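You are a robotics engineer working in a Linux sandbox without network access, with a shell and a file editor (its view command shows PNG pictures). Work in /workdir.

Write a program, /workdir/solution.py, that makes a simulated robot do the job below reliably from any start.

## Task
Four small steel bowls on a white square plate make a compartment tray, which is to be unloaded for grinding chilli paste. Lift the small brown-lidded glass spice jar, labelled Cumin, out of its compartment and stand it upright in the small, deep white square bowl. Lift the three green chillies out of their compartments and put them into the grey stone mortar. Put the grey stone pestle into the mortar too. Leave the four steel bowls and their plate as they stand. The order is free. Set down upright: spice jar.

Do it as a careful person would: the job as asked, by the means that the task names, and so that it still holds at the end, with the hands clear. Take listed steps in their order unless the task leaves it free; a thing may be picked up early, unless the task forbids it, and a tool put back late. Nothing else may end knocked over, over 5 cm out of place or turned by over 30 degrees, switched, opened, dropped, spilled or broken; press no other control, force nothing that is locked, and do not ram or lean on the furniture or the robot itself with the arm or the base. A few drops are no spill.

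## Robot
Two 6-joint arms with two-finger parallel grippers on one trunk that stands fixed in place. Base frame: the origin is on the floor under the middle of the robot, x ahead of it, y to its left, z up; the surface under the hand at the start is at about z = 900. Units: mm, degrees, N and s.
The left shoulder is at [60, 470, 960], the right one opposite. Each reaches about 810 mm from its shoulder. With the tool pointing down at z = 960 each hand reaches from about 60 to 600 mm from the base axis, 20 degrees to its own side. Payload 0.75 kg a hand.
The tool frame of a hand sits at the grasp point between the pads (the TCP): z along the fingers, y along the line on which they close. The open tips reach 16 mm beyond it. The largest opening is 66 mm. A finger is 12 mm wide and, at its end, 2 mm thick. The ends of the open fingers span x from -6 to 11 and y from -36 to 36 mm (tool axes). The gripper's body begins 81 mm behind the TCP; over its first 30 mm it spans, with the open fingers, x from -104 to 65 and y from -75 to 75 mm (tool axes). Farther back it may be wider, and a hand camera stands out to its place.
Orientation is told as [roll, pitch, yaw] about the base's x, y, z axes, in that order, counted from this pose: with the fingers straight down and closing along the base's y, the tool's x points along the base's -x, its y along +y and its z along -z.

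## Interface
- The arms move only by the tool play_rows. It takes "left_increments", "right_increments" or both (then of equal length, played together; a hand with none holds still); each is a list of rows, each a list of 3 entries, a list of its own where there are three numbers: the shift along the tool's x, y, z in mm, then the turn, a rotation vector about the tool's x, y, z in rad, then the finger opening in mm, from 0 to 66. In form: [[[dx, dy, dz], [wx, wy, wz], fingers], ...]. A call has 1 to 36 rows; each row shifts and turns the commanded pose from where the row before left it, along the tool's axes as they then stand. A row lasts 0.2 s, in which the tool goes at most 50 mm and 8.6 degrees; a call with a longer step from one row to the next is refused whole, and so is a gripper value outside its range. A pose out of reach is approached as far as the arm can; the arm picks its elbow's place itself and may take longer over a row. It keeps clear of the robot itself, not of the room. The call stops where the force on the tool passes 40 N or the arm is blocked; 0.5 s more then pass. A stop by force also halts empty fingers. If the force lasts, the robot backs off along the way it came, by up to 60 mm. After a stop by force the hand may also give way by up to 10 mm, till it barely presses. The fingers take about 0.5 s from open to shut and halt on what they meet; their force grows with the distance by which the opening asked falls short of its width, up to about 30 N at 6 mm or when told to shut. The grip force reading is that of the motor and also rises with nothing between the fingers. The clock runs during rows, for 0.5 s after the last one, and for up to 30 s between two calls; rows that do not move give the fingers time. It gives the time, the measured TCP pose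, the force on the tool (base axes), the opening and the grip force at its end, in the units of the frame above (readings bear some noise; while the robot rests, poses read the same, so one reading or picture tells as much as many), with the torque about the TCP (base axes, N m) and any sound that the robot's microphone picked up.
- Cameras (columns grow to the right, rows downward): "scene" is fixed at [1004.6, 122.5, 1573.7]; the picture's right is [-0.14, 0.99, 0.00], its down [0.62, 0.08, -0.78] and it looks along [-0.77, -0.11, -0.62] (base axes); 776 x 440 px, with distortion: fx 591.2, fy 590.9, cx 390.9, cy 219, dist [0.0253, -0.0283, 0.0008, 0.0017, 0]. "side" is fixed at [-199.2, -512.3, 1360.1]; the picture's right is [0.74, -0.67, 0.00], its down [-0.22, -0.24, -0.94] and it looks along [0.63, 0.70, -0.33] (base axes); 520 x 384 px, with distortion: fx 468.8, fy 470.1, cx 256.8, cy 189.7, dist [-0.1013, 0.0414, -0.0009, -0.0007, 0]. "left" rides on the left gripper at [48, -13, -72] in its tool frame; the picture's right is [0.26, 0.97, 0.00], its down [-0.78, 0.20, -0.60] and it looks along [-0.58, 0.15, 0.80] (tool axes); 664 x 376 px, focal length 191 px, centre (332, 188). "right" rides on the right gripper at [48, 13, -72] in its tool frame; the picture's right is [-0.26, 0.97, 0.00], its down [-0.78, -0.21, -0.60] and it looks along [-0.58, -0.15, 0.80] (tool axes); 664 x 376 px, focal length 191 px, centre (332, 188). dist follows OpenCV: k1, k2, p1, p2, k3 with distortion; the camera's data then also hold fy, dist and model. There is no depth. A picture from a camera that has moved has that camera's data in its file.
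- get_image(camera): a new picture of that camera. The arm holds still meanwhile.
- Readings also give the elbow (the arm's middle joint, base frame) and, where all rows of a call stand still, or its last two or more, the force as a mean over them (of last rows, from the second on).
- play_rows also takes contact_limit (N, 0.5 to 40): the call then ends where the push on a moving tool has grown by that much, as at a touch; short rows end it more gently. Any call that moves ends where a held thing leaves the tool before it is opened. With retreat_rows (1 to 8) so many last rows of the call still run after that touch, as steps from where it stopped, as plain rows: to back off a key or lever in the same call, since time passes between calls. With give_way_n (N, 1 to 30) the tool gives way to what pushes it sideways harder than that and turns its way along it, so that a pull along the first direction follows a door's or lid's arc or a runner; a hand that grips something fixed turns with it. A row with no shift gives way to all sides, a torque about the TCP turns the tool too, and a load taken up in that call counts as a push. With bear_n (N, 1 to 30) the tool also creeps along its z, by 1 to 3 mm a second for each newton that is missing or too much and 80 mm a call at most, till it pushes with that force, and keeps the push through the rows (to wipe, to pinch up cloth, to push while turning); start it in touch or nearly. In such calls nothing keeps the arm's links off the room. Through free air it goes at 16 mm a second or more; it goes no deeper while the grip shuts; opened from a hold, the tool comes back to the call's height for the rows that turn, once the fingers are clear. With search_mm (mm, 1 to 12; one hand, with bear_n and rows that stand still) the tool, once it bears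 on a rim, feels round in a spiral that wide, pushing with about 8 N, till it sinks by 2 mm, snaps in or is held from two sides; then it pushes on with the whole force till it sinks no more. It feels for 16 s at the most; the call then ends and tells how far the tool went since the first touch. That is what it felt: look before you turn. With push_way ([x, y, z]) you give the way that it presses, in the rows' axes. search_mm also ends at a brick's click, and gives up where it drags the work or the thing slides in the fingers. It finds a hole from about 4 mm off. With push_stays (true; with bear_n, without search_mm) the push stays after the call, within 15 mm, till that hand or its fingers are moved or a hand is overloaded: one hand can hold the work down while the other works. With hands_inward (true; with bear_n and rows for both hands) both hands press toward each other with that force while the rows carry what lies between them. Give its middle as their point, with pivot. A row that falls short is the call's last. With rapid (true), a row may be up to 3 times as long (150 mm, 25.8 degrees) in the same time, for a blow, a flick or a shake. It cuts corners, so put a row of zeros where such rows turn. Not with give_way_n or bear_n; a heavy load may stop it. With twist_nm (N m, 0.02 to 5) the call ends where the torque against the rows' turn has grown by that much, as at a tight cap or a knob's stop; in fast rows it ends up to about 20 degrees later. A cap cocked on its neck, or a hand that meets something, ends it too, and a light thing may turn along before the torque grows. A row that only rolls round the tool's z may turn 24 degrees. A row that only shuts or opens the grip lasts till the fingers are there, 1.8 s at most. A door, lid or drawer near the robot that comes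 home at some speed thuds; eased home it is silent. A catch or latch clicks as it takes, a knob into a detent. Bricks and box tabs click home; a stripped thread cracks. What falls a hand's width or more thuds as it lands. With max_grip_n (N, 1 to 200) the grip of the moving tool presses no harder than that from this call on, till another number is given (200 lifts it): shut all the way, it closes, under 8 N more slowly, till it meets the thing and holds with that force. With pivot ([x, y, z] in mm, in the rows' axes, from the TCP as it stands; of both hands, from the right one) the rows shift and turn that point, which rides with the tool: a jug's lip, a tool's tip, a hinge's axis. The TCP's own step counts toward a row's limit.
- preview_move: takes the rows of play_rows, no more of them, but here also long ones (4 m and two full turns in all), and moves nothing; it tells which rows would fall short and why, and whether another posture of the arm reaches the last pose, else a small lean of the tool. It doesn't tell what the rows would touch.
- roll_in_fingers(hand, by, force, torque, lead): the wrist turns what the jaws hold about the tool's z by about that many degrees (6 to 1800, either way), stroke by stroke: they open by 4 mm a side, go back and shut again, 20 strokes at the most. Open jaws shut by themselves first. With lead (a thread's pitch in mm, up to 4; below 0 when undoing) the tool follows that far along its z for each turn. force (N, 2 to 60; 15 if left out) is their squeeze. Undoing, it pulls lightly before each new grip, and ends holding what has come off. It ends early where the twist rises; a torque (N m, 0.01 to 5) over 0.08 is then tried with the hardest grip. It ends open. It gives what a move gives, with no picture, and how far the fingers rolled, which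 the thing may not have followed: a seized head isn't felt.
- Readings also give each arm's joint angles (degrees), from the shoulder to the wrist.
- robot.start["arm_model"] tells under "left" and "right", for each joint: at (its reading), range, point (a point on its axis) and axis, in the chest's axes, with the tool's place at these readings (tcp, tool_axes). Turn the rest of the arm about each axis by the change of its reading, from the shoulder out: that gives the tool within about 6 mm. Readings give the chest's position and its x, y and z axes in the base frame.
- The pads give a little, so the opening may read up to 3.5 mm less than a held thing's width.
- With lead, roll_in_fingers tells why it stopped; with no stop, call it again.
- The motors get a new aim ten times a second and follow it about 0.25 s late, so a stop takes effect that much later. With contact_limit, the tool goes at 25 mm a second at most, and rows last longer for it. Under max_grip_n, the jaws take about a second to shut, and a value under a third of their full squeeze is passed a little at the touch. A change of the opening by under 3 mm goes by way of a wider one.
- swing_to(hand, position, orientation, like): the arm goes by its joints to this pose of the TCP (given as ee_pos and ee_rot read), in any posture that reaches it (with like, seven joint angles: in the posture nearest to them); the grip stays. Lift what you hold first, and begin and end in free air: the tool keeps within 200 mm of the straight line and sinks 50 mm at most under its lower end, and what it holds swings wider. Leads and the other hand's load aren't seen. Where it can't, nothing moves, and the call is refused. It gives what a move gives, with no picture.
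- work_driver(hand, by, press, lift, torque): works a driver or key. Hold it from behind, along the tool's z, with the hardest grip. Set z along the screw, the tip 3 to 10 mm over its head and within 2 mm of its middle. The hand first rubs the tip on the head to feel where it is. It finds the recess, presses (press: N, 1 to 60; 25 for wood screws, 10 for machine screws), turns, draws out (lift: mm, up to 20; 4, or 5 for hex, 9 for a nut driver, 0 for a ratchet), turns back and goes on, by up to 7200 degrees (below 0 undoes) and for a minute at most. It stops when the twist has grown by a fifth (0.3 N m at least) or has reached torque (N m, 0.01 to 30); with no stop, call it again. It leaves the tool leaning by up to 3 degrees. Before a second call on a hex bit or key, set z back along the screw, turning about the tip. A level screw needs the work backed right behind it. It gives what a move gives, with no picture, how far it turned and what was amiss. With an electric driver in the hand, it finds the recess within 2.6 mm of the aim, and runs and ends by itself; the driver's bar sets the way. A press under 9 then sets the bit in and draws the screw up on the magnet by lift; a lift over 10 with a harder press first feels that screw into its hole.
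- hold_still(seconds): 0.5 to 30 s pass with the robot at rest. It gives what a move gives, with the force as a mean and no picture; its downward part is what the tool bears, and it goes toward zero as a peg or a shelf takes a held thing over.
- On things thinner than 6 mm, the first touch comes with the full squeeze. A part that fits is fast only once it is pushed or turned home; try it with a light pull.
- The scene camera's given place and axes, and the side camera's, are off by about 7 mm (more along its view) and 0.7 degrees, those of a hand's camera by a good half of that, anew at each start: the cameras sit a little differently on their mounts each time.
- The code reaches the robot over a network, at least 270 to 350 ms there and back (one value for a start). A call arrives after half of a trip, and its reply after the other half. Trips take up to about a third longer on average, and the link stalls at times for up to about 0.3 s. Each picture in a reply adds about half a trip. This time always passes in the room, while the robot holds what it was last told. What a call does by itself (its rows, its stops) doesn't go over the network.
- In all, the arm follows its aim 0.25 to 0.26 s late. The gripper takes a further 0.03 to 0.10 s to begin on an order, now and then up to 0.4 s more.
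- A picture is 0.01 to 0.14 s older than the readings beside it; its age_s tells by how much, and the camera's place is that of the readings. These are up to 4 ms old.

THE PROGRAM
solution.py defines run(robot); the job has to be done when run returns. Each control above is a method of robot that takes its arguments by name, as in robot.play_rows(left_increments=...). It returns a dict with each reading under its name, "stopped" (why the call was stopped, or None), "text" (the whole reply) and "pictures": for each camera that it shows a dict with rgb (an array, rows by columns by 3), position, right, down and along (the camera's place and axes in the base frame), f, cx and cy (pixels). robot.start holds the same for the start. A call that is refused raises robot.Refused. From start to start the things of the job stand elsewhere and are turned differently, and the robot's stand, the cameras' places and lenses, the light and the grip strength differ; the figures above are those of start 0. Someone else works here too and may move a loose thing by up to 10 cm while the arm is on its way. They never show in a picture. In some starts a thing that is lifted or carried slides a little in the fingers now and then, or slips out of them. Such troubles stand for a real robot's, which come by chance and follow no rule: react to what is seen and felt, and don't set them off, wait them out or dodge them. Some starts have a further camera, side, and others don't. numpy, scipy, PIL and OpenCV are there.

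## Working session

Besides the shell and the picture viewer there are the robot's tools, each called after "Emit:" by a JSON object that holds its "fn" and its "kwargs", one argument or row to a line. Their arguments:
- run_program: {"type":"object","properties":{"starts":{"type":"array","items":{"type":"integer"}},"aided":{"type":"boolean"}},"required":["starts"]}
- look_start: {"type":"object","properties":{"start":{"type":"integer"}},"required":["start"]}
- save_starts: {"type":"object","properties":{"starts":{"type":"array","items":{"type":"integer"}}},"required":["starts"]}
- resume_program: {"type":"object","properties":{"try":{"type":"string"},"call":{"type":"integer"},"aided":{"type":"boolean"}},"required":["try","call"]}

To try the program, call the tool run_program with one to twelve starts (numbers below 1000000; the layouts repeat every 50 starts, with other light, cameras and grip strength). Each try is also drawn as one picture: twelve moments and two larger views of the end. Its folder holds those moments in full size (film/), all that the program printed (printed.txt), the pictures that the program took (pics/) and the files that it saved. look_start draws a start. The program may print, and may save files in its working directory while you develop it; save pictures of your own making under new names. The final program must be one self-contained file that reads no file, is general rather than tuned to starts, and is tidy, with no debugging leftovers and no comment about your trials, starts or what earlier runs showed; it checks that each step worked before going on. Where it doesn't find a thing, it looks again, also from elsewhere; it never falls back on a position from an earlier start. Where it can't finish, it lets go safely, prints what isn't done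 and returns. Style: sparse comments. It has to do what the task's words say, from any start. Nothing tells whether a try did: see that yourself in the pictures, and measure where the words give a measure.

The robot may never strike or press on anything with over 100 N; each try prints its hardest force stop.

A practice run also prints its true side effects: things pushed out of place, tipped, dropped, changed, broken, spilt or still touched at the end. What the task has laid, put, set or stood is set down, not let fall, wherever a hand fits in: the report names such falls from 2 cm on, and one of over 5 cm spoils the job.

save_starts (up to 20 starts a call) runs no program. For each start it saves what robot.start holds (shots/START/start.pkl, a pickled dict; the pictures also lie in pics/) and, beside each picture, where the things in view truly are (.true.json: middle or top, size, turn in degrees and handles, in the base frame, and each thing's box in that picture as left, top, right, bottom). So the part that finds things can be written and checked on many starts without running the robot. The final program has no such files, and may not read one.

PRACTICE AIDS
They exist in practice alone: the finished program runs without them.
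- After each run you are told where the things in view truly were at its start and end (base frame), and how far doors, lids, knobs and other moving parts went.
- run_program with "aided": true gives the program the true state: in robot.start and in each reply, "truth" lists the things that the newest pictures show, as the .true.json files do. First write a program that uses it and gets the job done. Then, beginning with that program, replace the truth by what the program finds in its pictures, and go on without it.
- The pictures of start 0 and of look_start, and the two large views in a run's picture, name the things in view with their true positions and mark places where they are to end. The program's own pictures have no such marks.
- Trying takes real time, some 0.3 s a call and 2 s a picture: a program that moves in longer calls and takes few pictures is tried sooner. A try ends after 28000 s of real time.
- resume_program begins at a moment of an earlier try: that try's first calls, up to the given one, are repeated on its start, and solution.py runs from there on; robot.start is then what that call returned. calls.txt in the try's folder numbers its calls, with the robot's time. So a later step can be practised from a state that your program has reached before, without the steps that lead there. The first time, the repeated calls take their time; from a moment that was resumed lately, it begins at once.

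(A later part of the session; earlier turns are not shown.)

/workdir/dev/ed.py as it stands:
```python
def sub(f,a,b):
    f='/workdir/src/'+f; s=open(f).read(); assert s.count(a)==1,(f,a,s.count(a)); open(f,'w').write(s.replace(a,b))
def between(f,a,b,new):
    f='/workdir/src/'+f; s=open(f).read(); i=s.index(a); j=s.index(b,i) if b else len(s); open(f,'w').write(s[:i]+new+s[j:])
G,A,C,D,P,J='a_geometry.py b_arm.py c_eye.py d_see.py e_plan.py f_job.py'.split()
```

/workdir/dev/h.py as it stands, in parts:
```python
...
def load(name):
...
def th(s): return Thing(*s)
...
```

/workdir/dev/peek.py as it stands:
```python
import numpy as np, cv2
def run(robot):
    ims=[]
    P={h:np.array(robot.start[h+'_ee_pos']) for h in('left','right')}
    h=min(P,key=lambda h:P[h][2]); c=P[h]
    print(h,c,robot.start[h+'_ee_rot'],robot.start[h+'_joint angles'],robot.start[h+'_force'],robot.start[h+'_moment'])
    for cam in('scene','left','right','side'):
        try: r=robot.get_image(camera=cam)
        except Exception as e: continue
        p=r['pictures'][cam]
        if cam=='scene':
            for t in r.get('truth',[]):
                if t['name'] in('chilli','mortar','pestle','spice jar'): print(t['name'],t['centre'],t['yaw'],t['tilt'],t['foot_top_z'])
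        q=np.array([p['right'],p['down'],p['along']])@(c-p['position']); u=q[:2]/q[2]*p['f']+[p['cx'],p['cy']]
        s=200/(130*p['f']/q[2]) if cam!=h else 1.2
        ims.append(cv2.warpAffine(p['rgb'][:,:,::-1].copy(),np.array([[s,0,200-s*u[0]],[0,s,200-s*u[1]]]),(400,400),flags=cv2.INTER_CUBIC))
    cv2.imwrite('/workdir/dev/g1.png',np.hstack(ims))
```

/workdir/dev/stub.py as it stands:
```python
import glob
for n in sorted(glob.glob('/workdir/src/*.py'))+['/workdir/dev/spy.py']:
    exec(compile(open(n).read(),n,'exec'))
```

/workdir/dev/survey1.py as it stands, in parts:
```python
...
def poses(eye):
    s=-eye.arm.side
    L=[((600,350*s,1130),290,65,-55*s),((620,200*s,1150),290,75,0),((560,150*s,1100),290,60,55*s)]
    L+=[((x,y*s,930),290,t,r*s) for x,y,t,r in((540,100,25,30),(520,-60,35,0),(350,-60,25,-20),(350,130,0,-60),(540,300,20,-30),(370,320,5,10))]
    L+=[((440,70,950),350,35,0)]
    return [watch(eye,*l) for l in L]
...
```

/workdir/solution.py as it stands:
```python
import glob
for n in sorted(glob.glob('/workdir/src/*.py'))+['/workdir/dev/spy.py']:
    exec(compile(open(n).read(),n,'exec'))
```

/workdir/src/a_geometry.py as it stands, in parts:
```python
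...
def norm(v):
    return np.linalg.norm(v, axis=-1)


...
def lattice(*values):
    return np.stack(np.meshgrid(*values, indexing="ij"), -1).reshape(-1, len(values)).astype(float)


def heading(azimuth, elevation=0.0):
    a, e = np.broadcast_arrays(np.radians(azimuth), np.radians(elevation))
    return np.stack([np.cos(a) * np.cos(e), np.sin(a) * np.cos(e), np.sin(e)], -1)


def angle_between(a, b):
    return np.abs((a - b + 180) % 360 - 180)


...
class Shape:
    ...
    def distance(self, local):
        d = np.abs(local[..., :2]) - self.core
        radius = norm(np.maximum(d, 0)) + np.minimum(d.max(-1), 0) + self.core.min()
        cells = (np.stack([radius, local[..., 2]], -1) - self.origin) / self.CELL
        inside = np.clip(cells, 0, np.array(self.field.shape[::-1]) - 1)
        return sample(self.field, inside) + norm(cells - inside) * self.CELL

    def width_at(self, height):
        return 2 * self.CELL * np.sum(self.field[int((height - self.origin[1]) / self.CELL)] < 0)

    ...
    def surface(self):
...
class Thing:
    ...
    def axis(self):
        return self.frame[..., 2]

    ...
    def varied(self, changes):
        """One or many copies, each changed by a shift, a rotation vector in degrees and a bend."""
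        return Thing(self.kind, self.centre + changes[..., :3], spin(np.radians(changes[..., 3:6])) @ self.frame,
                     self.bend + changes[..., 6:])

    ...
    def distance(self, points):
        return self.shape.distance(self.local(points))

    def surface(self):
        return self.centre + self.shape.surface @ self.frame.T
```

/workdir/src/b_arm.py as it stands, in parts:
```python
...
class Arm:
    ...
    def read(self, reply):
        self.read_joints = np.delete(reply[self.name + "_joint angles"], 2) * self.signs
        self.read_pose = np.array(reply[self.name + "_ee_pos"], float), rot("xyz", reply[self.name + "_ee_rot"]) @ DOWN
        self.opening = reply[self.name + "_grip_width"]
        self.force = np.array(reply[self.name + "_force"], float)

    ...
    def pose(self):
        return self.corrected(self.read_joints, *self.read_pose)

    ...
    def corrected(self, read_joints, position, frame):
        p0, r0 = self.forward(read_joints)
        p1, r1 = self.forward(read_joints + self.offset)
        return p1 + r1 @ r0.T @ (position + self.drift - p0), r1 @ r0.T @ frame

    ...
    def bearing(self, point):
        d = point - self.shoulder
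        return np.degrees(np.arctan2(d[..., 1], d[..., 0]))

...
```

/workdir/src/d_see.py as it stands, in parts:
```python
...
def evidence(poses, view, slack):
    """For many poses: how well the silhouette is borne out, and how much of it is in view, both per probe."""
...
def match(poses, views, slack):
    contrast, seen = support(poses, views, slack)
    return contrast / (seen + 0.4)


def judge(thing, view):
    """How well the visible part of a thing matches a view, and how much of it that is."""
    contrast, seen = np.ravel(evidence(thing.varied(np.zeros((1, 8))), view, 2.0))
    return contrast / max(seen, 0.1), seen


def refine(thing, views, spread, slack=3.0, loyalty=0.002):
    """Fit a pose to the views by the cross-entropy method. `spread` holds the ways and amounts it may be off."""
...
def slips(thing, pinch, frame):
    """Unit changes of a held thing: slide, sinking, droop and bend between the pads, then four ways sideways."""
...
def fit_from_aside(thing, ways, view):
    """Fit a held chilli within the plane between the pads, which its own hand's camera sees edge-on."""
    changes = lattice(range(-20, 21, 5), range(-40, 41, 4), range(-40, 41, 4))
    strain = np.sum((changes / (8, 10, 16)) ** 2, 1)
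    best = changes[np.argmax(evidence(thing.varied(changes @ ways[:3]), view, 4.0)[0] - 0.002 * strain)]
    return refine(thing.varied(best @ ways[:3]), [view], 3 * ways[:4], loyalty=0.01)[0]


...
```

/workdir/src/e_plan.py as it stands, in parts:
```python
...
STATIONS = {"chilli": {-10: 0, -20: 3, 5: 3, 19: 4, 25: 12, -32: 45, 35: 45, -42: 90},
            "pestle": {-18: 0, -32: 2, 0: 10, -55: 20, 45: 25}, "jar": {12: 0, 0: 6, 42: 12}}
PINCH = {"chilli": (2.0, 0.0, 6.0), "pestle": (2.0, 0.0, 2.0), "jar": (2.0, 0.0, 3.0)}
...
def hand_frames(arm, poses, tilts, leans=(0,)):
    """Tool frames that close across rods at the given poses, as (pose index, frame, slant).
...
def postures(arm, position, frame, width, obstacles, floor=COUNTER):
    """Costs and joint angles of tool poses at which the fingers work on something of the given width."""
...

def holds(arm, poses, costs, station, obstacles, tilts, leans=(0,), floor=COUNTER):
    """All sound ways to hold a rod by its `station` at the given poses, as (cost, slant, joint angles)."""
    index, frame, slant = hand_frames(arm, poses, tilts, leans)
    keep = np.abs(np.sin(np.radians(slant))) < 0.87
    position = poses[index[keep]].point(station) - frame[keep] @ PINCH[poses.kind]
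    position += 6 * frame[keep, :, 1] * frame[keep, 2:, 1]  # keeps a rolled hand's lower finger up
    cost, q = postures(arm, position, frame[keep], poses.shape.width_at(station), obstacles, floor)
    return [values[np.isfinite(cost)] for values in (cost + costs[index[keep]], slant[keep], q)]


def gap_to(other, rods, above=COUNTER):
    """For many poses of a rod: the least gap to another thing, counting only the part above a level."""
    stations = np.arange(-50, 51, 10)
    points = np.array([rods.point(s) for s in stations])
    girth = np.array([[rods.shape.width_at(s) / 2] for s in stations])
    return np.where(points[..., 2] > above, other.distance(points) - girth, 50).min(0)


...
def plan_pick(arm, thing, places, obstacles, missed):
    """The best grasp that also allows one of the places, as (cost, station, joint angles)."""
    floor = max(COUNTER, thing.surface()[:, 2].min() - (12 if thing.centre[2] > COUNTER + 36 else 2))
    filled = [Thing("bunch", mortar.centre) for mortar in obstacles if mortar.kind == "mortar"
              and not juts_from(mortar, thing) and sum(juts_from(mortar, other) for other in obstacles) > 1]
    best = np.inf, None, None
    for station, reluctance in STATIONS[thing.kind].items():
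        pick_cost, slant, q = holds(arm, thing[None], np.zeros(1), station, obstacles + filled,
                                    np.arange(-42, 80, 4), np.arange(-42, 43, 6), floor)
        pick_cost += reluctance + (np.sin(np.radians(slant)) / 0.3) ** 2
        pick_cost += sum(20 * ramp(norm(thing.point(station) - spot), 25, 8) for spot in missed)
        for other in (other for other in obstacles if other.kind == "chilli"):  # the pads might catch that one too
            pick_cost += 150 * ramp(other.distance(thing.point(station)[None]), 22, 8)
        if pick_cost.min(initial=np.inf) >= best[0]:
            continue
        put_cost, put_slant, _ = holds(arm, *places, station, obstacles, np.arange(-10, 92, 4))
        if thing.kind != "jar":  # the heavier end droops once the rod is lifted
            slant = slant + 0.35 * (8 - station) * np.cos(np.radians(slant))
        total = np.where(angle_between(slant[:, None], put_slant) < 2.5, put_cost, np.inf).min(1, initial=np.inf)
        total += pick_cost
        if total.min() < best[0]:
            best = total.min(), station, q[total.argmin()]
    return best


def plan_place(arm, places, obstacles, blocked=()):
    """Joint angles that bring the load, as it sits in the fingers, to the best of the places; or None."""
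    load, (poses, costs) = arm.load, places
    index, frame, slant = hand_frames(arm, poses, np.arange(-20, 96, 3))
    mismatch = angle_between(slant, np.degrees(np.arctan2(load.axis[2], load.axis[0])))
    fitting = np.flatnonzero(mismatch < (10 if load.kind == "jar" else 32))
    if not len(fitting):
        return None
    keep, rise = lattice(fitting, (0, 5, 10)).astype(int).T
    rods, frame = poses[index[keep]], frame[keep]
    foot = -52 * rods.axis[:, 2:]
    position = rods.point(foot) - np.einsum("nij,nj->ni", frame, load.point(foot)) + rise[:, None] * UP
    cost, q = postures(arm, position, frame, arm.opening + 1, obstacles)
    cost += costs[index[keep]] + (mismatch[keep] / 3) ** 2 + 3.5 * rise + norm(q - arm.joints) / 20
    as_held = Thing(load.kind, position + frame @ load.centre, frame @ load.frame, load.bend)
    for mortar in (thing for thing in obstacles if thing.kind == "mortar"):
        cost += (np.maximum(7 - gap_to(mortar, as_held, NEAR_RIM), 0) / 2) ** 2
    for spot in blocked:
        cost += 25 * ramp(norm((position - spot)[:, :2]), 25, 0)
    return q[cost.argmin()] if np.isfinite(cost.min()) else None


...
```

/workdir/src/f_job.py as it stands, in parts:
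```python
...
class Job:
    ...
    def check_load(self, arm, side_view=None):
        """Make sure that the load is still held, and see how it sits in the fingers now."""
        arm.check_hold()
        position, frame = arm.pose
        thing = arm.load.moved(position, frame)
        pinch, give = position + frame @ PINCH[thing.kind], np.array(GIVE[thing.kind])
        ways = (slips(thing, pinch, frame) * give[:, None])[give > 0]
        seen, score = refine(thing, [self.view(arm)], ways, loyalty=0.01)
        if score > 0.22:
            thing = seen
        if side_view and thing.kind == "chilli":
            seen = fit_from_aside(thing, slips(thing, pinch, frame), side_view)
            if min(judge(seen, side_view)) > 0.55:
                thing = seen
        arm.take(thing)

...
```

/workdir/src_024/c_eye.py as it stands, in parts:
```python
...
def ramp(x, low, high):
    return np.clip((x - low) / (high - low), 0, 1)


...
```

Emit:
{"fn": "run_program", "kwargs": {
  "starts": [250,260,266,259,258,256],
  "aided": true
}}

```text
start 250: the program ran to its end; ended at 684 s after 250 calls; force stops 0; side effects: chilli was let fall 4 cm into its place; picture: runs/031_start250/film.png
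truly, at the start (base frame, mm): spice jar middle [403.0, -73.0, 957.0], turned -90.0 degrees; square bowl middle [326.0, 71.0, 929.0], turned 1.0 degrees; chilli middle [403.0, -167.0, 949.0], turned -90.0 degrees; mortar middle [521.0, 117.0, 945.0], turned -89.0 degrees; chilli middle [497.0, -73.0, 949.0], turned -90.0 degrees; chilli middle [497.0, -167.0, 949.0], turned -90.0 degrees; pestle middle [371.0, 267.0, 919.0], turned 107.0 degrees; lid middle [403.0, -73.0, 1001.0], turned -90.0 degrees; small steel bowl middle [403.0, -73.0, 921.0], turned -90.0 degrees; small steel bowl middle [403.0, -167.0, 921.0], turned -90.0 degrees; square plate middle [450.0, -120.0, 908.0], turned -90.0 degrees; small steel bowl middle [497.0, -73.0, 921.0], turned -90.0 degrees; small steel bowl middle [497.0, -167.0, 921.0], turned -90.0 degrees; chilli paste bowl middle [585.0, 297.0, 918.0], turned -90.0 degrees
truly, at the end (base frame, mm): spice jar middle [323.0, 73.0, 953.0], turned -89.0 degrees; square bowl middle [326.0, 71.0, 929.0], turned 1.0 degrees; chilli middle [506.0, 79.0, 982.0], turned 131.0 degrees; mortar middle [521.0, 117.0, 945.0], turned -89.0 degrees; chilli middle [531.0, 99.0, 965.0], turned 172.0 degrees; chilli middle [544.0, 114.0, 964.0], turned 15.0 degrees; pestle middle [511.0, 132.0, 999.0], turned -45.0 degrees; socket switch middle [532.0, -680.0, 1109.0], turned to 8.0 degrees (shut -8.0, open 8.0); mixer plug middle [610.0, -673.0, 1110.0], turned 180.0 degrees; peeled garlic clove middle [560.0, -429.0, 908.0]; garlic bowl middle [570.0, -430.0, 912.0], turned -90.0 degrees; peeled garlic clove middle [580.0, -431.0, 908.0]; chilli paste bowl middle [585.0, 297.0, 918.0], turned -90.0 degrees; measuring jug middle [650.0, 635.0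, 972.0], turned -110.0 degrees; small steel bowl middle [403.0, -167.0, 921.0], turned -90.0 degrees; square plate middle [646.0, 356.0, 908.0], turned -85.0 degrees
truly, parts that move: socket switch turns from -8 (shut) to 8 (open) degrees: 8 at the start, 8 to 8 on the way, 8 at the end; top right counter unit drawer slides from 0 (shut) to 475 (open) mm: 0 at the start, 0 to 0 on the way, 0 at the end; top left counter unit drawer slides from 0 (shut) to 475 (open) mm: 0 at the start, 0 to 0 on the way, 0 at the end
the pestle has moved

start 260: the program ran to its end; ended at 605 s after 213 calls; force stops 0; side effects: chilli was let fall 3 cm into its place; picture: runs/031_start260/film.png
truly, at the start (base frame, mm): spice jar middle [453.0, -73.0, 957.0], turned -90.0 degrees; square bowl middle [370.0, 92.0, 929.0], turned 21.0 degrees; chilli middle [453.0, -167.0, 949.0], turned -90.0 degrees; mortar middle [538.0, 105.0, 945.0], turned 90.0 degrees; chilli middle [547.0, -73.0, 949.0], turned -90.0 degrees; chilli middle [547.0, -167.0, 949.0], turned -90.0 degrees; pestle middle [441.0, 277.0, 919.0], turned -159.0 degrees; lid middle [453.0, -73.0, 1001.0], turned -90.0 degrees; small steel bowl middle [453.0, -73.0, 921.0], turned -90.0 degrees; small steel bowl middle [453.0, -167.0, 921.0], turned -90.0 degrees; square plate middle [500.0, -120.0, 908.0], turned -90.0 degrees; small steel bowl middle [547.0, -73.0, 921.0], turned -90.0 degrees; small steel bowl middle [547.0, -167.0, 921.0], turned -90.0 degrees
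truly, at the end (base frame, mm): spice jar middle [371.0, 93.0, 953.0], turned -86.0 degrees; square bowl middle [370.0, 92.0, 929.0], turned 21.0 degrees; chilli middle [513.0, 95.0, 961.0], turned -100.0 degrees; mortar middle [538.0, 105.0, 945.0], turned 90.0 degrees; chilli middle [545.0, 98.0, 960.0], turned -11.0 degrees; chilli middle [532.0, 70.0, 976.0], turned -57.0 degrees; pestle middle [559.0, 135.0, 997.0], turned -143.0 degrees; mixer plug middle [660.0, -673.0, 1110.0], turned -180.0 degrees; peeled garlic clove middle [610.0, -428.0, 908.0]; garlic bowl middle [620.0, -430.0, 912.0], turned -90.0 degrees; peeled garlic clove middle [630.0, -431.0, 908.0]; small steel bowl middle [453.0, -167.0, 921.0], turned -90.0 degrees; lid middle [371.0, 93.0, 997.0], turned -86.0 degrees; chilli paste bowl middle [635.0, 297.0, 918.0], turned -90.0 degrees; small steel bowl middle [547.0, -167.0, 921.0], turned -90.0 degrees; measuring jug middle [700.0, 635.0, 972.0], turned -110.0 degrees
truly, parts that move: top right counter unit drawer slides from 0 (shut) to 475 (open) mm: 0 at the start, 0 to 0 on the way, 0 at the end; socket switch turns from -8 (shut) to 8 (open) degrees: 8 at the start, 8 to 8 on the way, 8 at the end; top left counter unit drawer slides from 0 (shut) to 475 (open) mm: 0 at the start, 0 to 0 on the way, 0 at the end

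start 266: the program ran to its end; ended at 595 s after 209 calls; force stops 0; side effects: none; picture: runs/031_start266/film.png
truly, at the start (base frame, mm): spice jar middle [453.0, -73.0, 957.0], turned -90.0 degrees; square bowl middle [376.0, 117.0, 929.0], turned 82.0 degrees; chilli middle [453.0, -167.0, 949.0], turned -90.0 degrees; mortar middle [553.0, 117.0, 945.0], turned 111.0 degrees; chilli middle [547.0, -73.0, 949.0], turned -90.0 degrees; chilli middle [547.0, -167.0, 949.0], turned -90.0 degrees; pestle middle [463.0, 314.0, 919.0], turned -141.0 degrees; lid middle [453.0, -73.0, 1001.0], turned -90.0 degrees; small steel bowl middle [453.0, -167.0, 921.0], turned -90.0 degrees; small steel bowl middle [453.0, -73.0, 921.0], turned -90.0 degrees; square plate middle [500.0, -120.0, 908.0], turned -90.0 degrees; small steel bowl middle [547.0, -167.0, 921.0], turned -90.0 degrees; small steel bowl middle [547.0, -73.0, 921.0], turned -90.0 degrees
truly, at the end (base frame, mm): spice jar middle [377.0, 116.0, 953.0], turned -84.0 degrees; square bowl middle [376.0, 117.0, 929.0], turned 82.0 degrees; chilli middle [534.0, 136.0, 963.0], turned -163.0 degrees; mortar middle [553.0, 117.0, 945.0], turned 111.0 degrees; chilli middle [593.0, 107.0, 979.0], turned 106.0 degrees; chilli middle [532.0, 118.0, 959.0], turned -130.0 degrees; pestle middle [540.0, 136.0, 980.0], turned -50.0 degrees; socket switch middle [582.0, -680.0, 1109.0], turned to 8.0 degrees (shut -8.0, open 8.0); mixer plug middle [660.0, -673.0, 1110.0], turned -180.0 degrees; peeled garlic clove middle [610.0, -428.0, 908.0]; garlic bowl middle [620.0, -430.0, 912.0], turned -90.0 degrees; peeled garlic clove middle [630.0, -431.0, 908.0]; lid middle [377.0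, 116.0, 997.0], turned -84.0 degrees; small steel bowl middle [453.0, -167.0, 921.0], turned -90.0 degrees; chilli paste bowl middle [635.0, 297.0, 918.0], turned -90.0 degrees; measuring jug middle [700.0, 635.0, 972.0], turned -110.0 degrees
truly, parts that move: socket switch turns from -8 (shut) to 8 (open) degrees: 8 at the start, 8 to 8 on the way, 8 at the end; top right counter unit drawer slides from 0 (shut) to 475 (open) mm: 0 at the start, 0 to 0 on the way, 0 at the end; top left counter unit drawer slides from 0 (shut) to 475 (open) mm: 0 at the start, 0 to 0 on the way, 0 at the end

start 259: the program ran to its end; ended at 537 s after 205 calls; force stops 0; side effects: none; picture: runs/031_start259/film.png
truly, at the start (base frame, mm): spice jar middle [453.0, -123.0, 957.0], turned -90.0 degrees; square bowl middle [373.0, 87.0, 929.0], turned 172.0 degrees; chilli middle [453.0, -217.0, 949.0], turned -90.0 degrees; mortar middle [564.0, 64.0, 945.0], turned -110.0 degrees; chilli middle [547.0, -123.0, 949.0], turned -90.0 degrees; chilli middle [547.0, -217.0, 949.0], turned -90.0 degrees; pestle middle [417.0, 245.0, 919.0], turned 91.0 degrees; lid middle [453.0, -123.0, 1001.0], turned -90.0 degrees; small steel bowl middle [453.0, -217.0, 921.0], turned -90.0 degrees; small steel bowl middle [453.0, -123.0, 921.0], turned -90.0 degrees; square plate middle [500.0, -170.0, 908.0], turned -90.0 degrees; small steel bowl middle [547.0, -217.0, 921.0], turned -90.0 degrees; small steel bowl middle [547.0, -123.0, 921.0], turned -90.0 degrees
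truly, at the end (base frame, mm): spice jar middle [375.0, 84.0, 953.0], turned -69.0 degrees; square bowl middle [373.0, 87.0, 929.0], turned 172.0 degrees; chilli middle [537.0, 45.0, 974.0], turned 68.0 degrees; mortar middle [564.0, 64.0, 945.0], turned -110.0 degrees; chilli middle [567.0, 94.0, 973.0], turned -144.0 degrees; chilli middle [556.0, 56.0, 958.0], turned -117.0 degrees; pestle middle [595.0, 44.0, 997.0], turned 132.0 degrees; socket switch middle [582.0, -730.0, 1109.0], turned to 8.0 degrees (shut -8.0, open 8.0); peeled garlic clove middle [610.0, -478.0, 908.0]; garlic bowl middle [620.0, -480.0, 912.0], turned -90.0 degrees; small steel bowl middle [453.0, -217.0, 921.0], turned -90.0 degrees; peeled garlic clove middle [630.0, -481.0, 908.0]; small steel bowl middle [547.0, -217.0, 921.0], turned -90.0 degrees; measuring jug middle [700.0, 585.0, 972.0], turned -110.0 degrees; lid middle [375.0, 84.0, 997.0], turned -69.0 degrees; square plate middle [500.0, -170.0, 908.0], turned -90.0 degrees
truly, parts that move: socket switch turns from -8 (shut) to 8 (open) degrees: 8 at the start, 8 to 8 on the way, 8 at the end; top right counter unit drawer slides from 0 (shut) to 475 (open) mm: 0 at the start, 0 to 0 on the way, 0 at the end; top left counter unit drawer slides from 0 (shut) to 475 (open) mm: 0 at the start, 0 to 0 on the way, 0 at the end; left counter cupboard door turns from 0 (shut) to 108 (open) degrees: 0 at the start, 0 to 0 on the way, 0 at the end

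start 258: the program ran to its end; ended at 534 s after 203 calls; force stops 0; side effects: none; picture: runs/031_start258/film.png
truly, at the start (base frame, mm): spice jar middle [453.0, -123.0, 957.0], turned -90.0 degrees; square bowl middle [376.0, 69.0, 929.0], turned -108.0 degrees; chilli middle [453.0, -217.0, 949.0], turned -90.0 degrees; mortar middle [540.0, 50.0, 945.0], turned -90.0 degrees; chilli middle [547.0, -123.0, 949.0], turned -90.0 degrees; chilli middle [547.0, -217.0, 949.0], turned -90.0 degrees; pestle middle [454.0, 229.0, 919.0], turned -142.0 degrees; lid middle [453.0, -123.0, 1001.0], turned -90.0 degrees; small steel bowl middle [453.0, -123.0, 921.0], turned -90.0 degrees; small steel bowl middle [453.0, -217.0, 921.0], turned -90.0 degrees; square plate middle [500.0, -170.0, 908.0], turned -90.0 degrees; small steel bowl middle [547.0, -123.0, 921.0], turned -90.0 degrees; small steel bowl middle [547.0, -217.0, 921.0], turned -90.0 degrees
truly, at the end (base frame, mm): spice jar middle [373.0, 72.0, 953.0], turned -86.0 degrees; square bowl middle [376.0, 69.0, 929.0], turned -108.0 degrees; chilli middle [565.0, 39.0, 964.0], turned -143.0 degrees; mortar middle [540.0, 50.0, 945.0], turned -90.0 degrees; chilli middle [537.0, 82.0, 969.0], turned -142.0 degrees; chilli middle [566.0, 74.0, 976.0], turned -142.0 degrees; pestle middle [512.0, 27.0, 995.0], turned 45.0 degrees; socket switch middle [582.0, -730.0, 1109.0], turned to 8.0 degrees (shut -8.0, open 8.0); peeled garlic clove middle [610.0, -479.0, 908.0]; small steel bowl middle [453.0, -217.0, 921.0], turned -90.0 degrees; garlic bowl middle [620.0, -480.0, 912.0], turned -90.0 degrees; peeled garlic clove middle [630.0, -481.0, 908.0]; mixer plug middle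 [660.0, -723.0, 1110.0], turned 180.0 degrees; small steel bowl middle [547.0, -217.0, 921.0], turned -90.0 degrees; measuring jug middle [700.0, 585.0, 972.0], turned -110.0 degrees; square plate middle [500.0, -170.0, 908.0], turned -90.0 degrees
truly, parts that move: socket switch turns from -8 (shut) to 8 (open) degrees: 8 at the start, 8 to 8 on the way, 8 at the end; top left counter unit drawer slides from 0 (shut) to 475 (open) mm: 0 at the start, 0 to 0 on the way, 0 at the end

start 256: the program ran to its end; ended at 567 s after 209 calls; force stops 0; side effects: none; picture: runs/031_start256/film.png
truly, at the start (base frame, mm): spice jar middle [403.0, -123.0, 957.0], turned -90.0 degrees; square bowl middle [324.0, 28.0, 929.0], turned 179.0 degrees; chilli middle [403.0, -217.0, 949.0], turned -90.0 degrees; mortar middle [496.0, 78.0, 945.0], turned 34.0 degrees; chilli middle [497.0, -123.0, 949.0], turned -90.0 degrees; chilli middle [497.0, -217.0, 949.0], turned -90.0 degrees; pestle middle [388.0, 295.0, 919.0], turned -176.0 degrees; lid middle [403.0, -123.0, 1001.0], turned -90.0 degrees; small steel bowl middle [403.0, -123.0, 921.0], turned -90.0 degrees; small steel bowl middle [403.0, -217.0, 921.0], turned -90.0 degrees; square plate middle [450.0, -170.0, 908.0], turned -90.0 degrees; small steel bowl middle [497.0, -123.0, 921.0], turned -90.0 degrees; small steel bowl middle [497.0, -217.0, 921.0], turned -90.0 degrees; measuring jug middle [650.0, 585.0, 972.0], turned -110.0 degrees; chilli paste bowl middle [585.0, 247.0, 918.0], turned -90.0 degrees
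truly, at the end (base frame, mm): spice jar middle [323.0, 29.0, 953.0], turned -73.0 degrees; square bowl middle [324.0, 28.0, 929.0], turned 179.0 degrees; chilli middle [478.0, 57.0, 965.0], turned 113.0 degrees; mortar middle [496.0, 78.0, 945.0], turned 34.0 degrees; chilli middle [515.0, 71.0, 962.0], turned 36.0 degrees; chilli middle [521.0, 107.0, 976.0], turned -96.0 degrees; pestle middle [493.0, 89.0, 999.0], turned -47.0 degrees; socket switch middle [532.0, -730.0, 1109.0], turned to 8.0 degrees (shut -8.0, open 8.0); peeled garlic clove middle [560.0, -479.0, 908.0]; garlic bowl middle [570.0, -480.0, 912.0], turned -90.0 degrees; peeled garlic clove middle [580.0, -481.0, 908.0]; mixer plug middle [610.0, -723.0, 1110.0], turned 180.0 degrees; small steel bowl middle [403.0, -217.0, 921.0], turned -90.0 degrees; measuring jug middle [650.0, 585.0, 972.0], turned -110.0 degrees; small steel bowl middle [497.0, -217.0, 921.0], turned -90.0 degrees; chilli paste bowl middle [585.0, 247.0, 918.0], turned -90.0 degrees
truly, parts that move: socket switch turns from -8 (shut) to 8 (open) degrees: 8 at the start, 8 to 8 on the way, 8 at the end; top left counter unit drawer slides from 0 (shut) to 475 (open) mm: 0 at the start, 0 to 0 on the way, 0 at the end
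```

```bash
cd /workdir; dev/S 031; dev/R 031
```

```text
== 031_start250 6 picks, down: 4.7F7 6.1F25 4.4F8 0.9F16 9.5F7 
 482 MOVED pestle [-23. 62. 0.] yaw 107.0 107.0 v63
 482 SETBACK the pestle has moved
s[-3 2 953]903 c[-15 -38 982]920 c[10 -18 965]917 c[23 -3 964]912 p[-10 15 999]923 
== 031_start256 5 picks, down: 6.F7 4.3F8 1.F17 1.9F8 3.6F6 
s[-1 1 953]903 c[-18 -21 965]917 c[19 -7 962]916 c[25 29 976]919 p[-3 11 999]923 
== 031_start258 5 picks, down: 7.6F9 3.7F7 2.6F5 0.8F7 13.9F21 
s[-3 3 953]903 c[25 -11 964]912 c[-3 32 969]918 c[26 24 976]918 p[-28 -23 995]915 
== 031_start259 5 picks, down: 6.3F5 2.8F29 0.1F6 2.4F7 1.5F4 
s[2 -3 953]903 c[-27 -19 974]915 c[3 30 973]915 c[-8 -8 958]911 p[31 -20 997]919 
== 031_start260 5 picks, down: 5.6F9 2.3F9 -0.6F28 13.7F14 6.2F9 
s[1 1 953]903 c[-25 -10 961]911 c[7 -7 960]916 c[-6 -35 976]916 p[21 30 997]917 
== 031_start266 5 picks, down: 4.6F6 0.7F6 2.8F9 8.3F14 15.8F9 
 276 NUDGE [547. -73.] [ 8. -10. -5.] call 97 ['pick', 'move', 'trace', 'play_rows']
 279 NUDGE [555. -83.] [ 1. -4. -5.] call 98 ['transfer', 'pick', 'set_grip', 'play_rows']
s[1 -1 953]903 c[-19 19 963]913 c[40 -10 979]919 c[-21 1 959]911 p[-13 19 980]917 
031_start250: L 6[1 -3 7] z923;Rc[27 8 -10];L 4[-8 -10 1] z919;Rc[0 0 0];L 0[7 1 -13] z922;Rc[3 -4 -1];L 9[-2 -6 -7] z935;Rp[-8 1 -13];
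031_start256: L 4[-1 -6 -7] z925;Rc[13 13 -12];L 1[5 -1 -3] z923;Rc[3 -7 -16];L 1[3 -2 -14] z927;Rc[-4 -15 -13];L 3[-4 1 -3] z924;Rp[6 -3 -2];
031_start258: L 3[1 -3 -3] z926;Rc[11 9 -14];L 2[-0 2 -7] z928;Rc[11 -5 -26];L 0[11 -0 -17] z931;Rc[18 13 -29];L 13[-1 -2 -5] z932;Rp[-4 -16 -17];
031_start259: L 2[-1 -3 3] z923;Rc[-14 -17 -26];L 0[-1 -2 -14] z928;Rc[8 8 -18];L 2[-5 -5 -11] z924;Rc[-14 -18 -8];L 1[-7 6 -8] z925;Rp[1 -7 -6];
031_start260: L 2[-0 3 -2] z925;Rc[-2 -5 -5];L 0[1 1 -4] z933;Rc[-20 -17 -13];L 13[-1 2 -3] z937;Rc[8 -19 -23];L 6[-2 -3 -6] z927;Rp[12 -1 -9];
031_start266: L 0[-1 0 -2] z922;Rc[-3 -2 -3];L 2[-1 9 -6] z919;Rc[1 -6 -4];L 8[-13 -8 1] z933;Rc[5 -12 -22];L 15[-2 0 -8] z940;Rp[0 0 -38];
```

```bash
cd /workdir && dev/L 031_start250 160 420 "find \|move pick\| pick v\|inspect\|grip 0\|STOCK\|move lower" | cut -c1-150; cp dev/peek.py solution.py
```

```text
 163 plan right 70 19 [ 26. 37. 56. 17. 92. 116.] 5.7s
 181 check_load v29 0.66 chilli(486,-182,1015) az-89 el0 err[-7,-12,-3] y-91 t26 z1002-1033 0.91/0.5
 181 place [52. 47. 49. -0. 17. 0.] [ 515.4 108.1 1006.4] chilli(520,112,986) az45 el83
 190 check_load v31 0.67 chilli(514,105,1089) az-40 el87 err[1,-5,7] y-1 t90 z1020-1144 0.93/0.6
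 190 aside v30 0.74/0.5 chilli(512,103,1083) az31 el83 err[-1,-7,1] y-1 t90 z1020-1144
 190 place [52. 47. 50. 0. 16. -1.] [ 515.9 105.8 1005.6] chilli(521,111,986) az36 el81
 199 lowered short 6 err [ 1. -3. 7.] z [923.0, 1048.0] call 80
 203 grip 28.9 -> 29.0 [ 518.5 104.2 1011.5]
 209 RELEASED chilli err [ 1. -3. 7.] z [923.0, 1048.0] moved [ 27. 8. -10.] z [919.0, 1031.0]
 209 PICK chilli(496,-87,942) az-89 el4 err[-5,-14,-4] y-84 t5 z931-962 call 84 rss 674
 209 plan left 61 -10 [-52. 46. 51. -1. 37. 46.] 18.2s
 243 plan left 60 -20 [-51. 42. 59. -2. 33. 43.] 16.9s
 276 check_load v36 0.65 chilli(495,-76,1008) az-87 el5 err[-9,-7,-5] y-90 t12 z1000-1026 0.92/0.5
 276 place [-38. 26. 74. -1. 42. 156.] [538.5 105.3 988.8] chilli(537,102,968) az-169 el-65
 290 check_load v38 0.55 chilli(528,110,1081) az-157 el-72 err[-2,-1,-3] y-142 t78 z1021-1147 0.85/0.5
 290 aside v37 0.97/0.3 chilli(533,110,1089) az-124 el-77 err[3,-1,5] y-142 t78 z1021-1147
 290 place [-39. 24. 81. -0. 33. 168.] [533.8 98.1 990.8] chilli(537,96,971) az160 el-74
 297 check_load v40 0.68 chilli(537,96,1078) az155 el-73 err[-3,-1,-5] y155 t83 z1019-1146 0.95/0.5
 297 aside v39 0.66/0.6 chilli(538,95,1058) az161 el-81 err[-2,-2,-25] y155 t83 z1019-1146
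 297 place [-37. 32. 57. -0. 63. 166.] [ 544.9 109.8 1013.2] chilli(540,112,972) az154 el-66
 305 lowered short 4 err [ -8. -10. 1.] z [919.0, 1031.0] call 108
 309 grip 27.0 -> 27.1 [ 547.5 110.7 1018.8]
 313 RELEASED chilli err [ -8. -10. 1.] z [919.0, 1031.0] moved [0. 0. 0.] z [919.0, 1030.0]
 313 PICK chilli(401,-174,949) az-88 el-1 err[-2,-7,0] y-90 t2 z939-960 call 112 rss 811
 313 plan right 60 -20 [ 54. 38. 59. -27. 102. -35.] 13.9s
 344 plan right 43 -20 [ 53. 41. 55. -27. 107. -37.] 12.2s
 369 check_load v45 0.33 chilli(398,-184,1010) az-87 el-14 err[2,-10,-9] y-92 t40 z998-1041 0.42/0.6
 369 place [52. 44. 50. 1. 28. -1.] [ 494. 96.5 1005.4] chilli(497,101,979) az47 el-79
 377 check_load v47 0.49 chilli(493,100,1085) az50 el-63 err[9,4,-10] y61 t99 z1032-1158 0.65/0.7
 377 aside v46 0.94/0.4 chilli(484,88,1093) az44 el-82 err[0,-8,-2] y61 t99 z1032-1158
 377 place [51. 44. 50. 0. 32. -1.] [ 499.2 82.6 1004.4] chilli(504,89,971) az49 el-76
 384 lowered short 0 err [ 7. 1. -13.] z [922.0, 1047.0] call 130
 388 grip 20.2 -> 20.2 [ 499.4 79.7 1004.6]
 394 RELEASED chilli err [ 7. 1. -13.] z [922.0, 1047.0] moved [ 3. -4. -1.] z [921.0, 1046.0]
```

```bash
cd /workdir/dev && export OMP_NUM_THREADS=1 OPENBLAS_NUM_THREADS=1 && python - <<'EOF'
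from ed import *
between(P,'def holds(','def gap_to(','''def cheapest(arm, position, frame, costs, width, obstacles, limit=np.inf):
    """The best of many tool poses that have costs of their own, as (total cost, index, joint angles)."""
    best, order = (limit, None, None), np.argsort(costs)
    for part in (order[i:i + 2000] for i in range(0, len(order), 2000)):
        if costs[part[0]] >= best[0]:
            break
        cost, q = postures(arm, position[part], frame[part], width, obstacles)
        cost += costs[part]
        if cost.min() < best[0]:
            best = cost.min(), part[cost.argmin()], q[cost.argmin()]
    return best


def holds(arm, poses, station, tilts, leans=(0,)):
    """Ways to hold a rod by its `station` at the given poses, as (pose index, position, frame, slant)."""
    ways = hand_frames(arm, poses, tilts, leans)
    index, frame, slant = (values[np.abs(np.sin(np.radians(ways[2]))) < 0.87] for values in ways)
    position = poses[index].point(station) - frame @ PINCH[poses.kind]
    position += 6 * frame[:, :, 1] * frame[:, 2:, 1]  # keeps a rolled hand's lower finger up
    return index, position, frame, slant


''')
between(P,'''    best = np.inf, None, None
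    for station''','def plan_place(','''    best = np.inf, None, None
    for station, reluctance in STATIONS[thing.kind].items():
        point, width = thing.point(station), thing.shape.width_at(station)
        _, position, frame, slant = holds(arm, thing[None], station, np.arange(-42, 80, 4), np.arange(-42, 43, 6))
        cost, q = postures(arm, position, frame, width, obstacles + filled, floor)
        cost += reluctance + (np.sin(np.radians(slant)) / 0.3) ** 2
        cost += sum(20 * ramp(norm(point - spot), 25, 8) for spot in missed)
        for other in (other for other in obstacles if other.kind == "chilli"):  # the pads might catch that one too
            cost += 150 * ramp(other.distance(point[None]), 22, 8)
        if cost.min() >= best[0]:
            continue
        if thing.kind != "jar":  # the heavier end droops once the rod is lifted
            slant = slant + 0.35 * (8 - station) * np.cos(np.radians(slant))
        by_slant = np.where(angle_between(np.arange(360)[:, None], slant) < 2.5, cost, np.inf)
        index, position, frame, slant = holds(arm, places[0], station, np.arange(-10, 92, 4))
        slant = np.round(slant).astype(int)
        cost = places[1][index] + by_slant.min(1)[slant]
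        total, chosen, _ = cheapest(arm, position, frame, cost, width, obstacles, best[0])
        if chosen is not None:
            best = total, station, q[by_slant[slant[chosen]].argmin()]
    return best


''')
between(P,'''    cost, q = postures(arm, position, frame, arm.opening + 1''','    as_held','''    cost = costs[index[keep]] + (mismatch[keep] / 3) ** 2 + 3.5 * rise + 3 * norm(frame - arm.pose[1]).max(1)
''')
sub(P,'''    return q[cost.argmin()] if np.isfinite(cost.min()) else None''','''    return cheapest(arm, position, frame, cost, arm.opening + 1, obstacles)[2]''')
EOF
python p1.py 0 9 | sed -E 's/ az-?[0-9]+ r[0-9]+//g' &
cat > k5.py <<'EOF'
from h import *
def fit2(thing,ways,view,sl):
    changes = lattice(sl, range(-40, 41, 4), range(-40, 41, 4))
    strain = np.sum((changes / (8, 10, 16)) ** 2, 1)
    best = changes[np.argmax(evidence(thing.varied(changes @ ways[:3]), view, 4.0)[0] - 0.002 * strain)]
    return refine(thing.varied(best @ ways[:3]), [view], 3 * ways[(len(sl)==1):4], loyalty=0.01)[0]
R=[]
for n in sorted(glob.glob('/workdir/runs/02[578]_*')+glob.glob('/workdir/runs/031_*')):
    n=os.path.basename(n); A,E,V,L=load(n)
    for e in L['events']:
        if e['name']!='check_load' or e['out'][0]!='chilli': continue
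        v=V[e['views'][0]]; w=V[v.id-1]; t=th(e['out']); t0=th(e['thing'])
        if w.h==v.h: continue
        if match(t.varied(np.zeros((1,8))),[v],1.5)[0]<.22: t=t0
        T=min((u for u in v.truth+w.truth if u['name']=='chilli'),key=lambda u:norm(u['centre']-t.centre)); b=heading(v.eye.arm.bearing(t.centre))
        p,f=v.eye.arm.corrected(v.read_joints,*v.read_pose); ways=slips(t,p+f@PINCH[t.kind],f)
        U=[t0,t,fit2(t,ways,w,range(-20,21,5)),fit2(t,ways,w,[0])]
        R.append([[(u.point(-5)-T['centre'])@b,u.surface()[:,2].min()-T['foot_top_z'][0],*judge(u,w),judge(u,v)[0],norm(u.point(-52*u.axis[2])-t.point(-52*u.axis[2]))] for u in U])
        w.__dict__.pop('cues'); v.__dict__.pop('cues')
R=np.array(R); np.save('k5.npy',R); np.set_printoptions(precision=1)
print(len(R)); print('mean',R[...,:2].mean(0).ravel(),'\nsd',R[...,:2].std(0).ravel(),'\nmax',abs(R[...,:2]).max(0).ravel())
for r in R[np.argsort(R[:,3,2])]:
    if r[3,2]<.8 or r[3,5]>16 or abs(r[2:,1]).max()>12: print(' '.join('%d,%d'%tuple(x[:2]) for x in r),'| %.2f/%.1f own%.2f>%.2f d%d | %.2f/%.1f own%.2f'%(*r[3,2:4],r[1,4],*r[3,4:],*r[2,2:5]))
EOF
python k5.py; wait
```

```text
62
mean [-1.  -0.4  0.6 -0.1 -2.   1.4 -2.7  0.3] 
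sd [4.3 5.6 5.2 5.3 4.1 7.6 4.3 5.6] 
max [12.6 25.6 20.  13.5 12.2 26.2 18.6 13.9]
0,-2 0,1 1,5 -18,5 | -0.43/0.3 own0.93>0.04 d19 | 0.15/0.4 own-0.20
7,-5 8,-4 -12,16 -9,6 | -0.29/0.2 own0.93>-0.25 d19 | -0.13/0.1 own-0.03
-7,-13 -6,-11 0,6 -7,-8 | -0.03/0.5 own0.73>0.41 d4 | 0.67/0.5 own0.85
0,-4 1,-7 -8,15 -4,-6 | 0.01/0.5 own0.83>-0.35 d3 | 0.94/0.3 own-0.64
-2,-5 0,-6 -8,14 -5,-4 | 0.12/0.5 own0.83>0.00 d7 | 0.88/0.3 own-0.61
-2,-6 0,-10 0,-1 -2,-9 | 0.13/0.5 own1.00>0.95 d2 | 0.69/0.5 own0.97
0,6 0,7 2,5 0,3 | 0.18/0.4 own0.67>-0.01 d8 | 0.20/0.4 own-0.02
5,-25 19,-1 -5,3 -1,0 | 0.39/0.6 own0.94>0.24 d15 | 0.81/0.5 own0.39
-4,2 -4,3 1,11 0,1 | 0.43/0.5 own0.82>0.68 d9 | 0.73/0.5 own0.08
-6,-9 -6,-9 -4,13 -9,4 | 0.47/0.3 own-0.11>-0.10 d29 | 1.00/0.4 own-0.02
-1,-3 0,-7 5,4 1,-4 | 0.49/0.5 own0.98>0.88 d8 | 0.91/0.5 own0.63
1,4 6,0 -7,3 -1,-8 | 0.49/0.5 own0.65>0.16 d37 | 0.94/0.4 own-0.12
4,-4 9,-6 -3,-3 0,-13 | 0.54/0.6 own0.94>0.51 d10 | 0.90/0.5 own0.20
-4,-2 -4,-2 -8,0 -11,-2 | 0.54/0.5 own-0.19>-0.45 d3 | 0.95/0.5 own-0.13
-1,-5 0,-5 -7,0 -5,-8 | 0.55/0.5 own0.93>0.77 d6 | 0.91/0.4 own0.75
-1,0 0,-2 1,2 -5,-1 | 0.55/0.6 own1.00>0.78 d5 | 0.73/0.6 own0.95
7,-6 9,-11 -4,-2 -6,-10 | 0.56/0.5 own0.83>0.13 d20 | 0.97/0.4 own0.25
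3,7 3,8 -7,3 -2,12 | 0.59/0.4 own1.00>0.54 d8 | 0.84/0.4 own0.35
4,-6 6,-6 4,3 3,-5 | 0.59/0.4 own1.00>0.95 d1 | 0.58/0.4 own0.53
-4,0 -3,-2 -5,1 -6,-1 | 0.62/0.5 own0.95>0.53 d15 | 0.66/0.5 own0.87
-4,-2 -3,0 2,5 1,0 | 0.64/0.5 own0.90>0.32 d0 | 0.75/0.5 own0.08
-5,3 -3,4 -6,-1 -8,4 | 0.65/0.5 own0.93>0.60 d10 | 0.74/0.5 own0.79
-4,1 0,5 -2,-2 -3,5 | 0.65/0.5 own0.66>0.74 d17 | 0.99/0.5 own0.20
-4,8 -4,8 -11,4 -7,11 | 0.66/0.4 own0.21>-0.28 d5 | 0.92/0.4 own-0.12
0,-3 2,-1 -1,7 0,-2 | 0.66/0.4 own0.62>-0.35 d3 | 0.87/0.3 own-0.65
-6,7 -4,9 -10,2 -8,9 | 0.67/0.5 own0.48>0.37 d5 | 0.95/0.5 own0.39
0,2 0,4 2,11 4,2 | 0.68/0.4 own0.85>0.62 d6 | 0.97/0.3 own0.02
-2,1 -2,7 0,-8 0,9 | 0.70/0.3 own0.70>0.18 d4 | 0.60/0.5 own0.20
0,3 0,3 1,1 1,0 | 0.70/0.4 own0.85>0.07 d4 | 0.78/0.4 own0.10
-4,2 1,0 2,-26 -5,0 | 0.71/0.5 own0.93>0.86 d3 | 0.58/0.7 own0.34
-8,0 -5,-1 0,2 0,-2 | 0.71/0.5 own0.98>0.70 d4 | 0.68/0.5 own0.77
-4,0 -3,1 -3,-4 -2,1 | 0.71/0.5 own0.92>0.97 d0 | 0.92/0.5 own0.98
1,0 2,-2 -3,5 -4,2 | 0.72/0.5 own0.93>0.80 d10 | 0.79/0.5 own0.97
1,0 0,-2 2,6 0,-1 | 0.72/0.5 own0.96>0.92 d3 | 0.83/0.5 own0.87
-1,4 0,6 -5,-2 -3,6 | 0.73/0.4 own1.00>0.50 d2 | 0.96/0.5 own0.62
-2,2 3,0 2,-5 0,-3 | 0.73/0.5 own0.92>0.82 d8 | 0.67/0.5 own0.64
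5,-4 4,-4 -2,0 -3,-3 | 0.74/0.5 own1.00>0.57 d11 | 0.82/0.5 own0.92
-1,4 0,3 0,-18 1,1 | 0.76/0.4 own0.95>0.07 d11 | 0.66/0.6 own0.35
-2,0 -3,-2 -3,1 0,-1 | 0.78/0.5 own1.00>0.79 d11 | 0.74/0.5 own0.83
-3,-2 3,0 -2,0 -1,-1 | 0.78/0.5 own0.93>0.92 d3 | 0.88/0.5 own0.70
-2,3 0,3 -5,-22 0,1 | 0.78/0.4 own0.75>0.01 d5 | 0.90/0.5 own0.01
0,2 0,-1 3,7 -2,0 | 0.79/0.5 own0.85>0.82 d1 | 0.88/0.5 own0.56
-4,12 -3,8 0,13 1,9 | 0.82/0.5 own0.81>0.57 d13 | 0.80/0.5 own0.06
8,0 10,-2 0,-3 0,0 | 0.93/0.5 own0.87>0.77 d16 | 1.00/0.5 own0.31
0 746 |cR 71 s19 t73 g7 Tsl81 z84 |cL 45 s-10 t34 g9 sl67 z70 |cL 50 s-10 t31 g11 sl74 z73 |pL 5 s-18 t79 g10 sl80 z95 15s
9 734 |cR 68 s19 t66 g8 Tsl69 z81 |cR 77 s-20 t70 g7 sl65 z81 |cR 62 s-20 t61 g9 sl82 z81 |pL 7 s-32 t58 g10 sl60 z89 16s
```

```bash
cd /workdir/dev && export OMP_NUM_THREADS=1 OPENBLAS_NUM_THREADS=1 && python - <<'EOF'
from ed import *
sub(D,'lattice(range(-20, 21, 5), range(-40, 41, 4)','lattice((-5, 0, 5), range(-40, 41, 4)')
sub(D,'3 * ways[:4], loyalty','3 * ways[1:4], loyalty')
sub(J,'''            if min(judge(seen, side_view)) > 0.55:
''','''            score, share = judge(seen, side_view)
            if score > 0.6 and share > 0.25:
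''')
s=open('k5.py').read()
s=s.replace("fit2(t,ways,w,range(-20,21,5)),fit2(t,ways,w,[0])","t,fit_from_aside(t,ways,w)")
s=s[:s.index("for r in R[np")]+"k=(R[:,3,2]>.6)&(R[:,3,3]>.25); X=np.where(k[:,None],R[:,3,:2],R[:,1,:2]); print(k.sum(),X.mean(0),X.std(0),X.min(0),X.max(0))\n"
open('k5.py','w').write(s)
EOF
python k5.py | tail -1; cd ..; cp dev/stub.py solution.py; echo '{"seed":1,"rows":[5,34],"most":2,"jar":0.6,"chilli":0.4,"pestle":0.7,"until":1700}' > dev/drop.json
```

```text
51 [-0.8  0.4] [4.9 4.5] [-11.3 -11. ] [20.  10.5]
```

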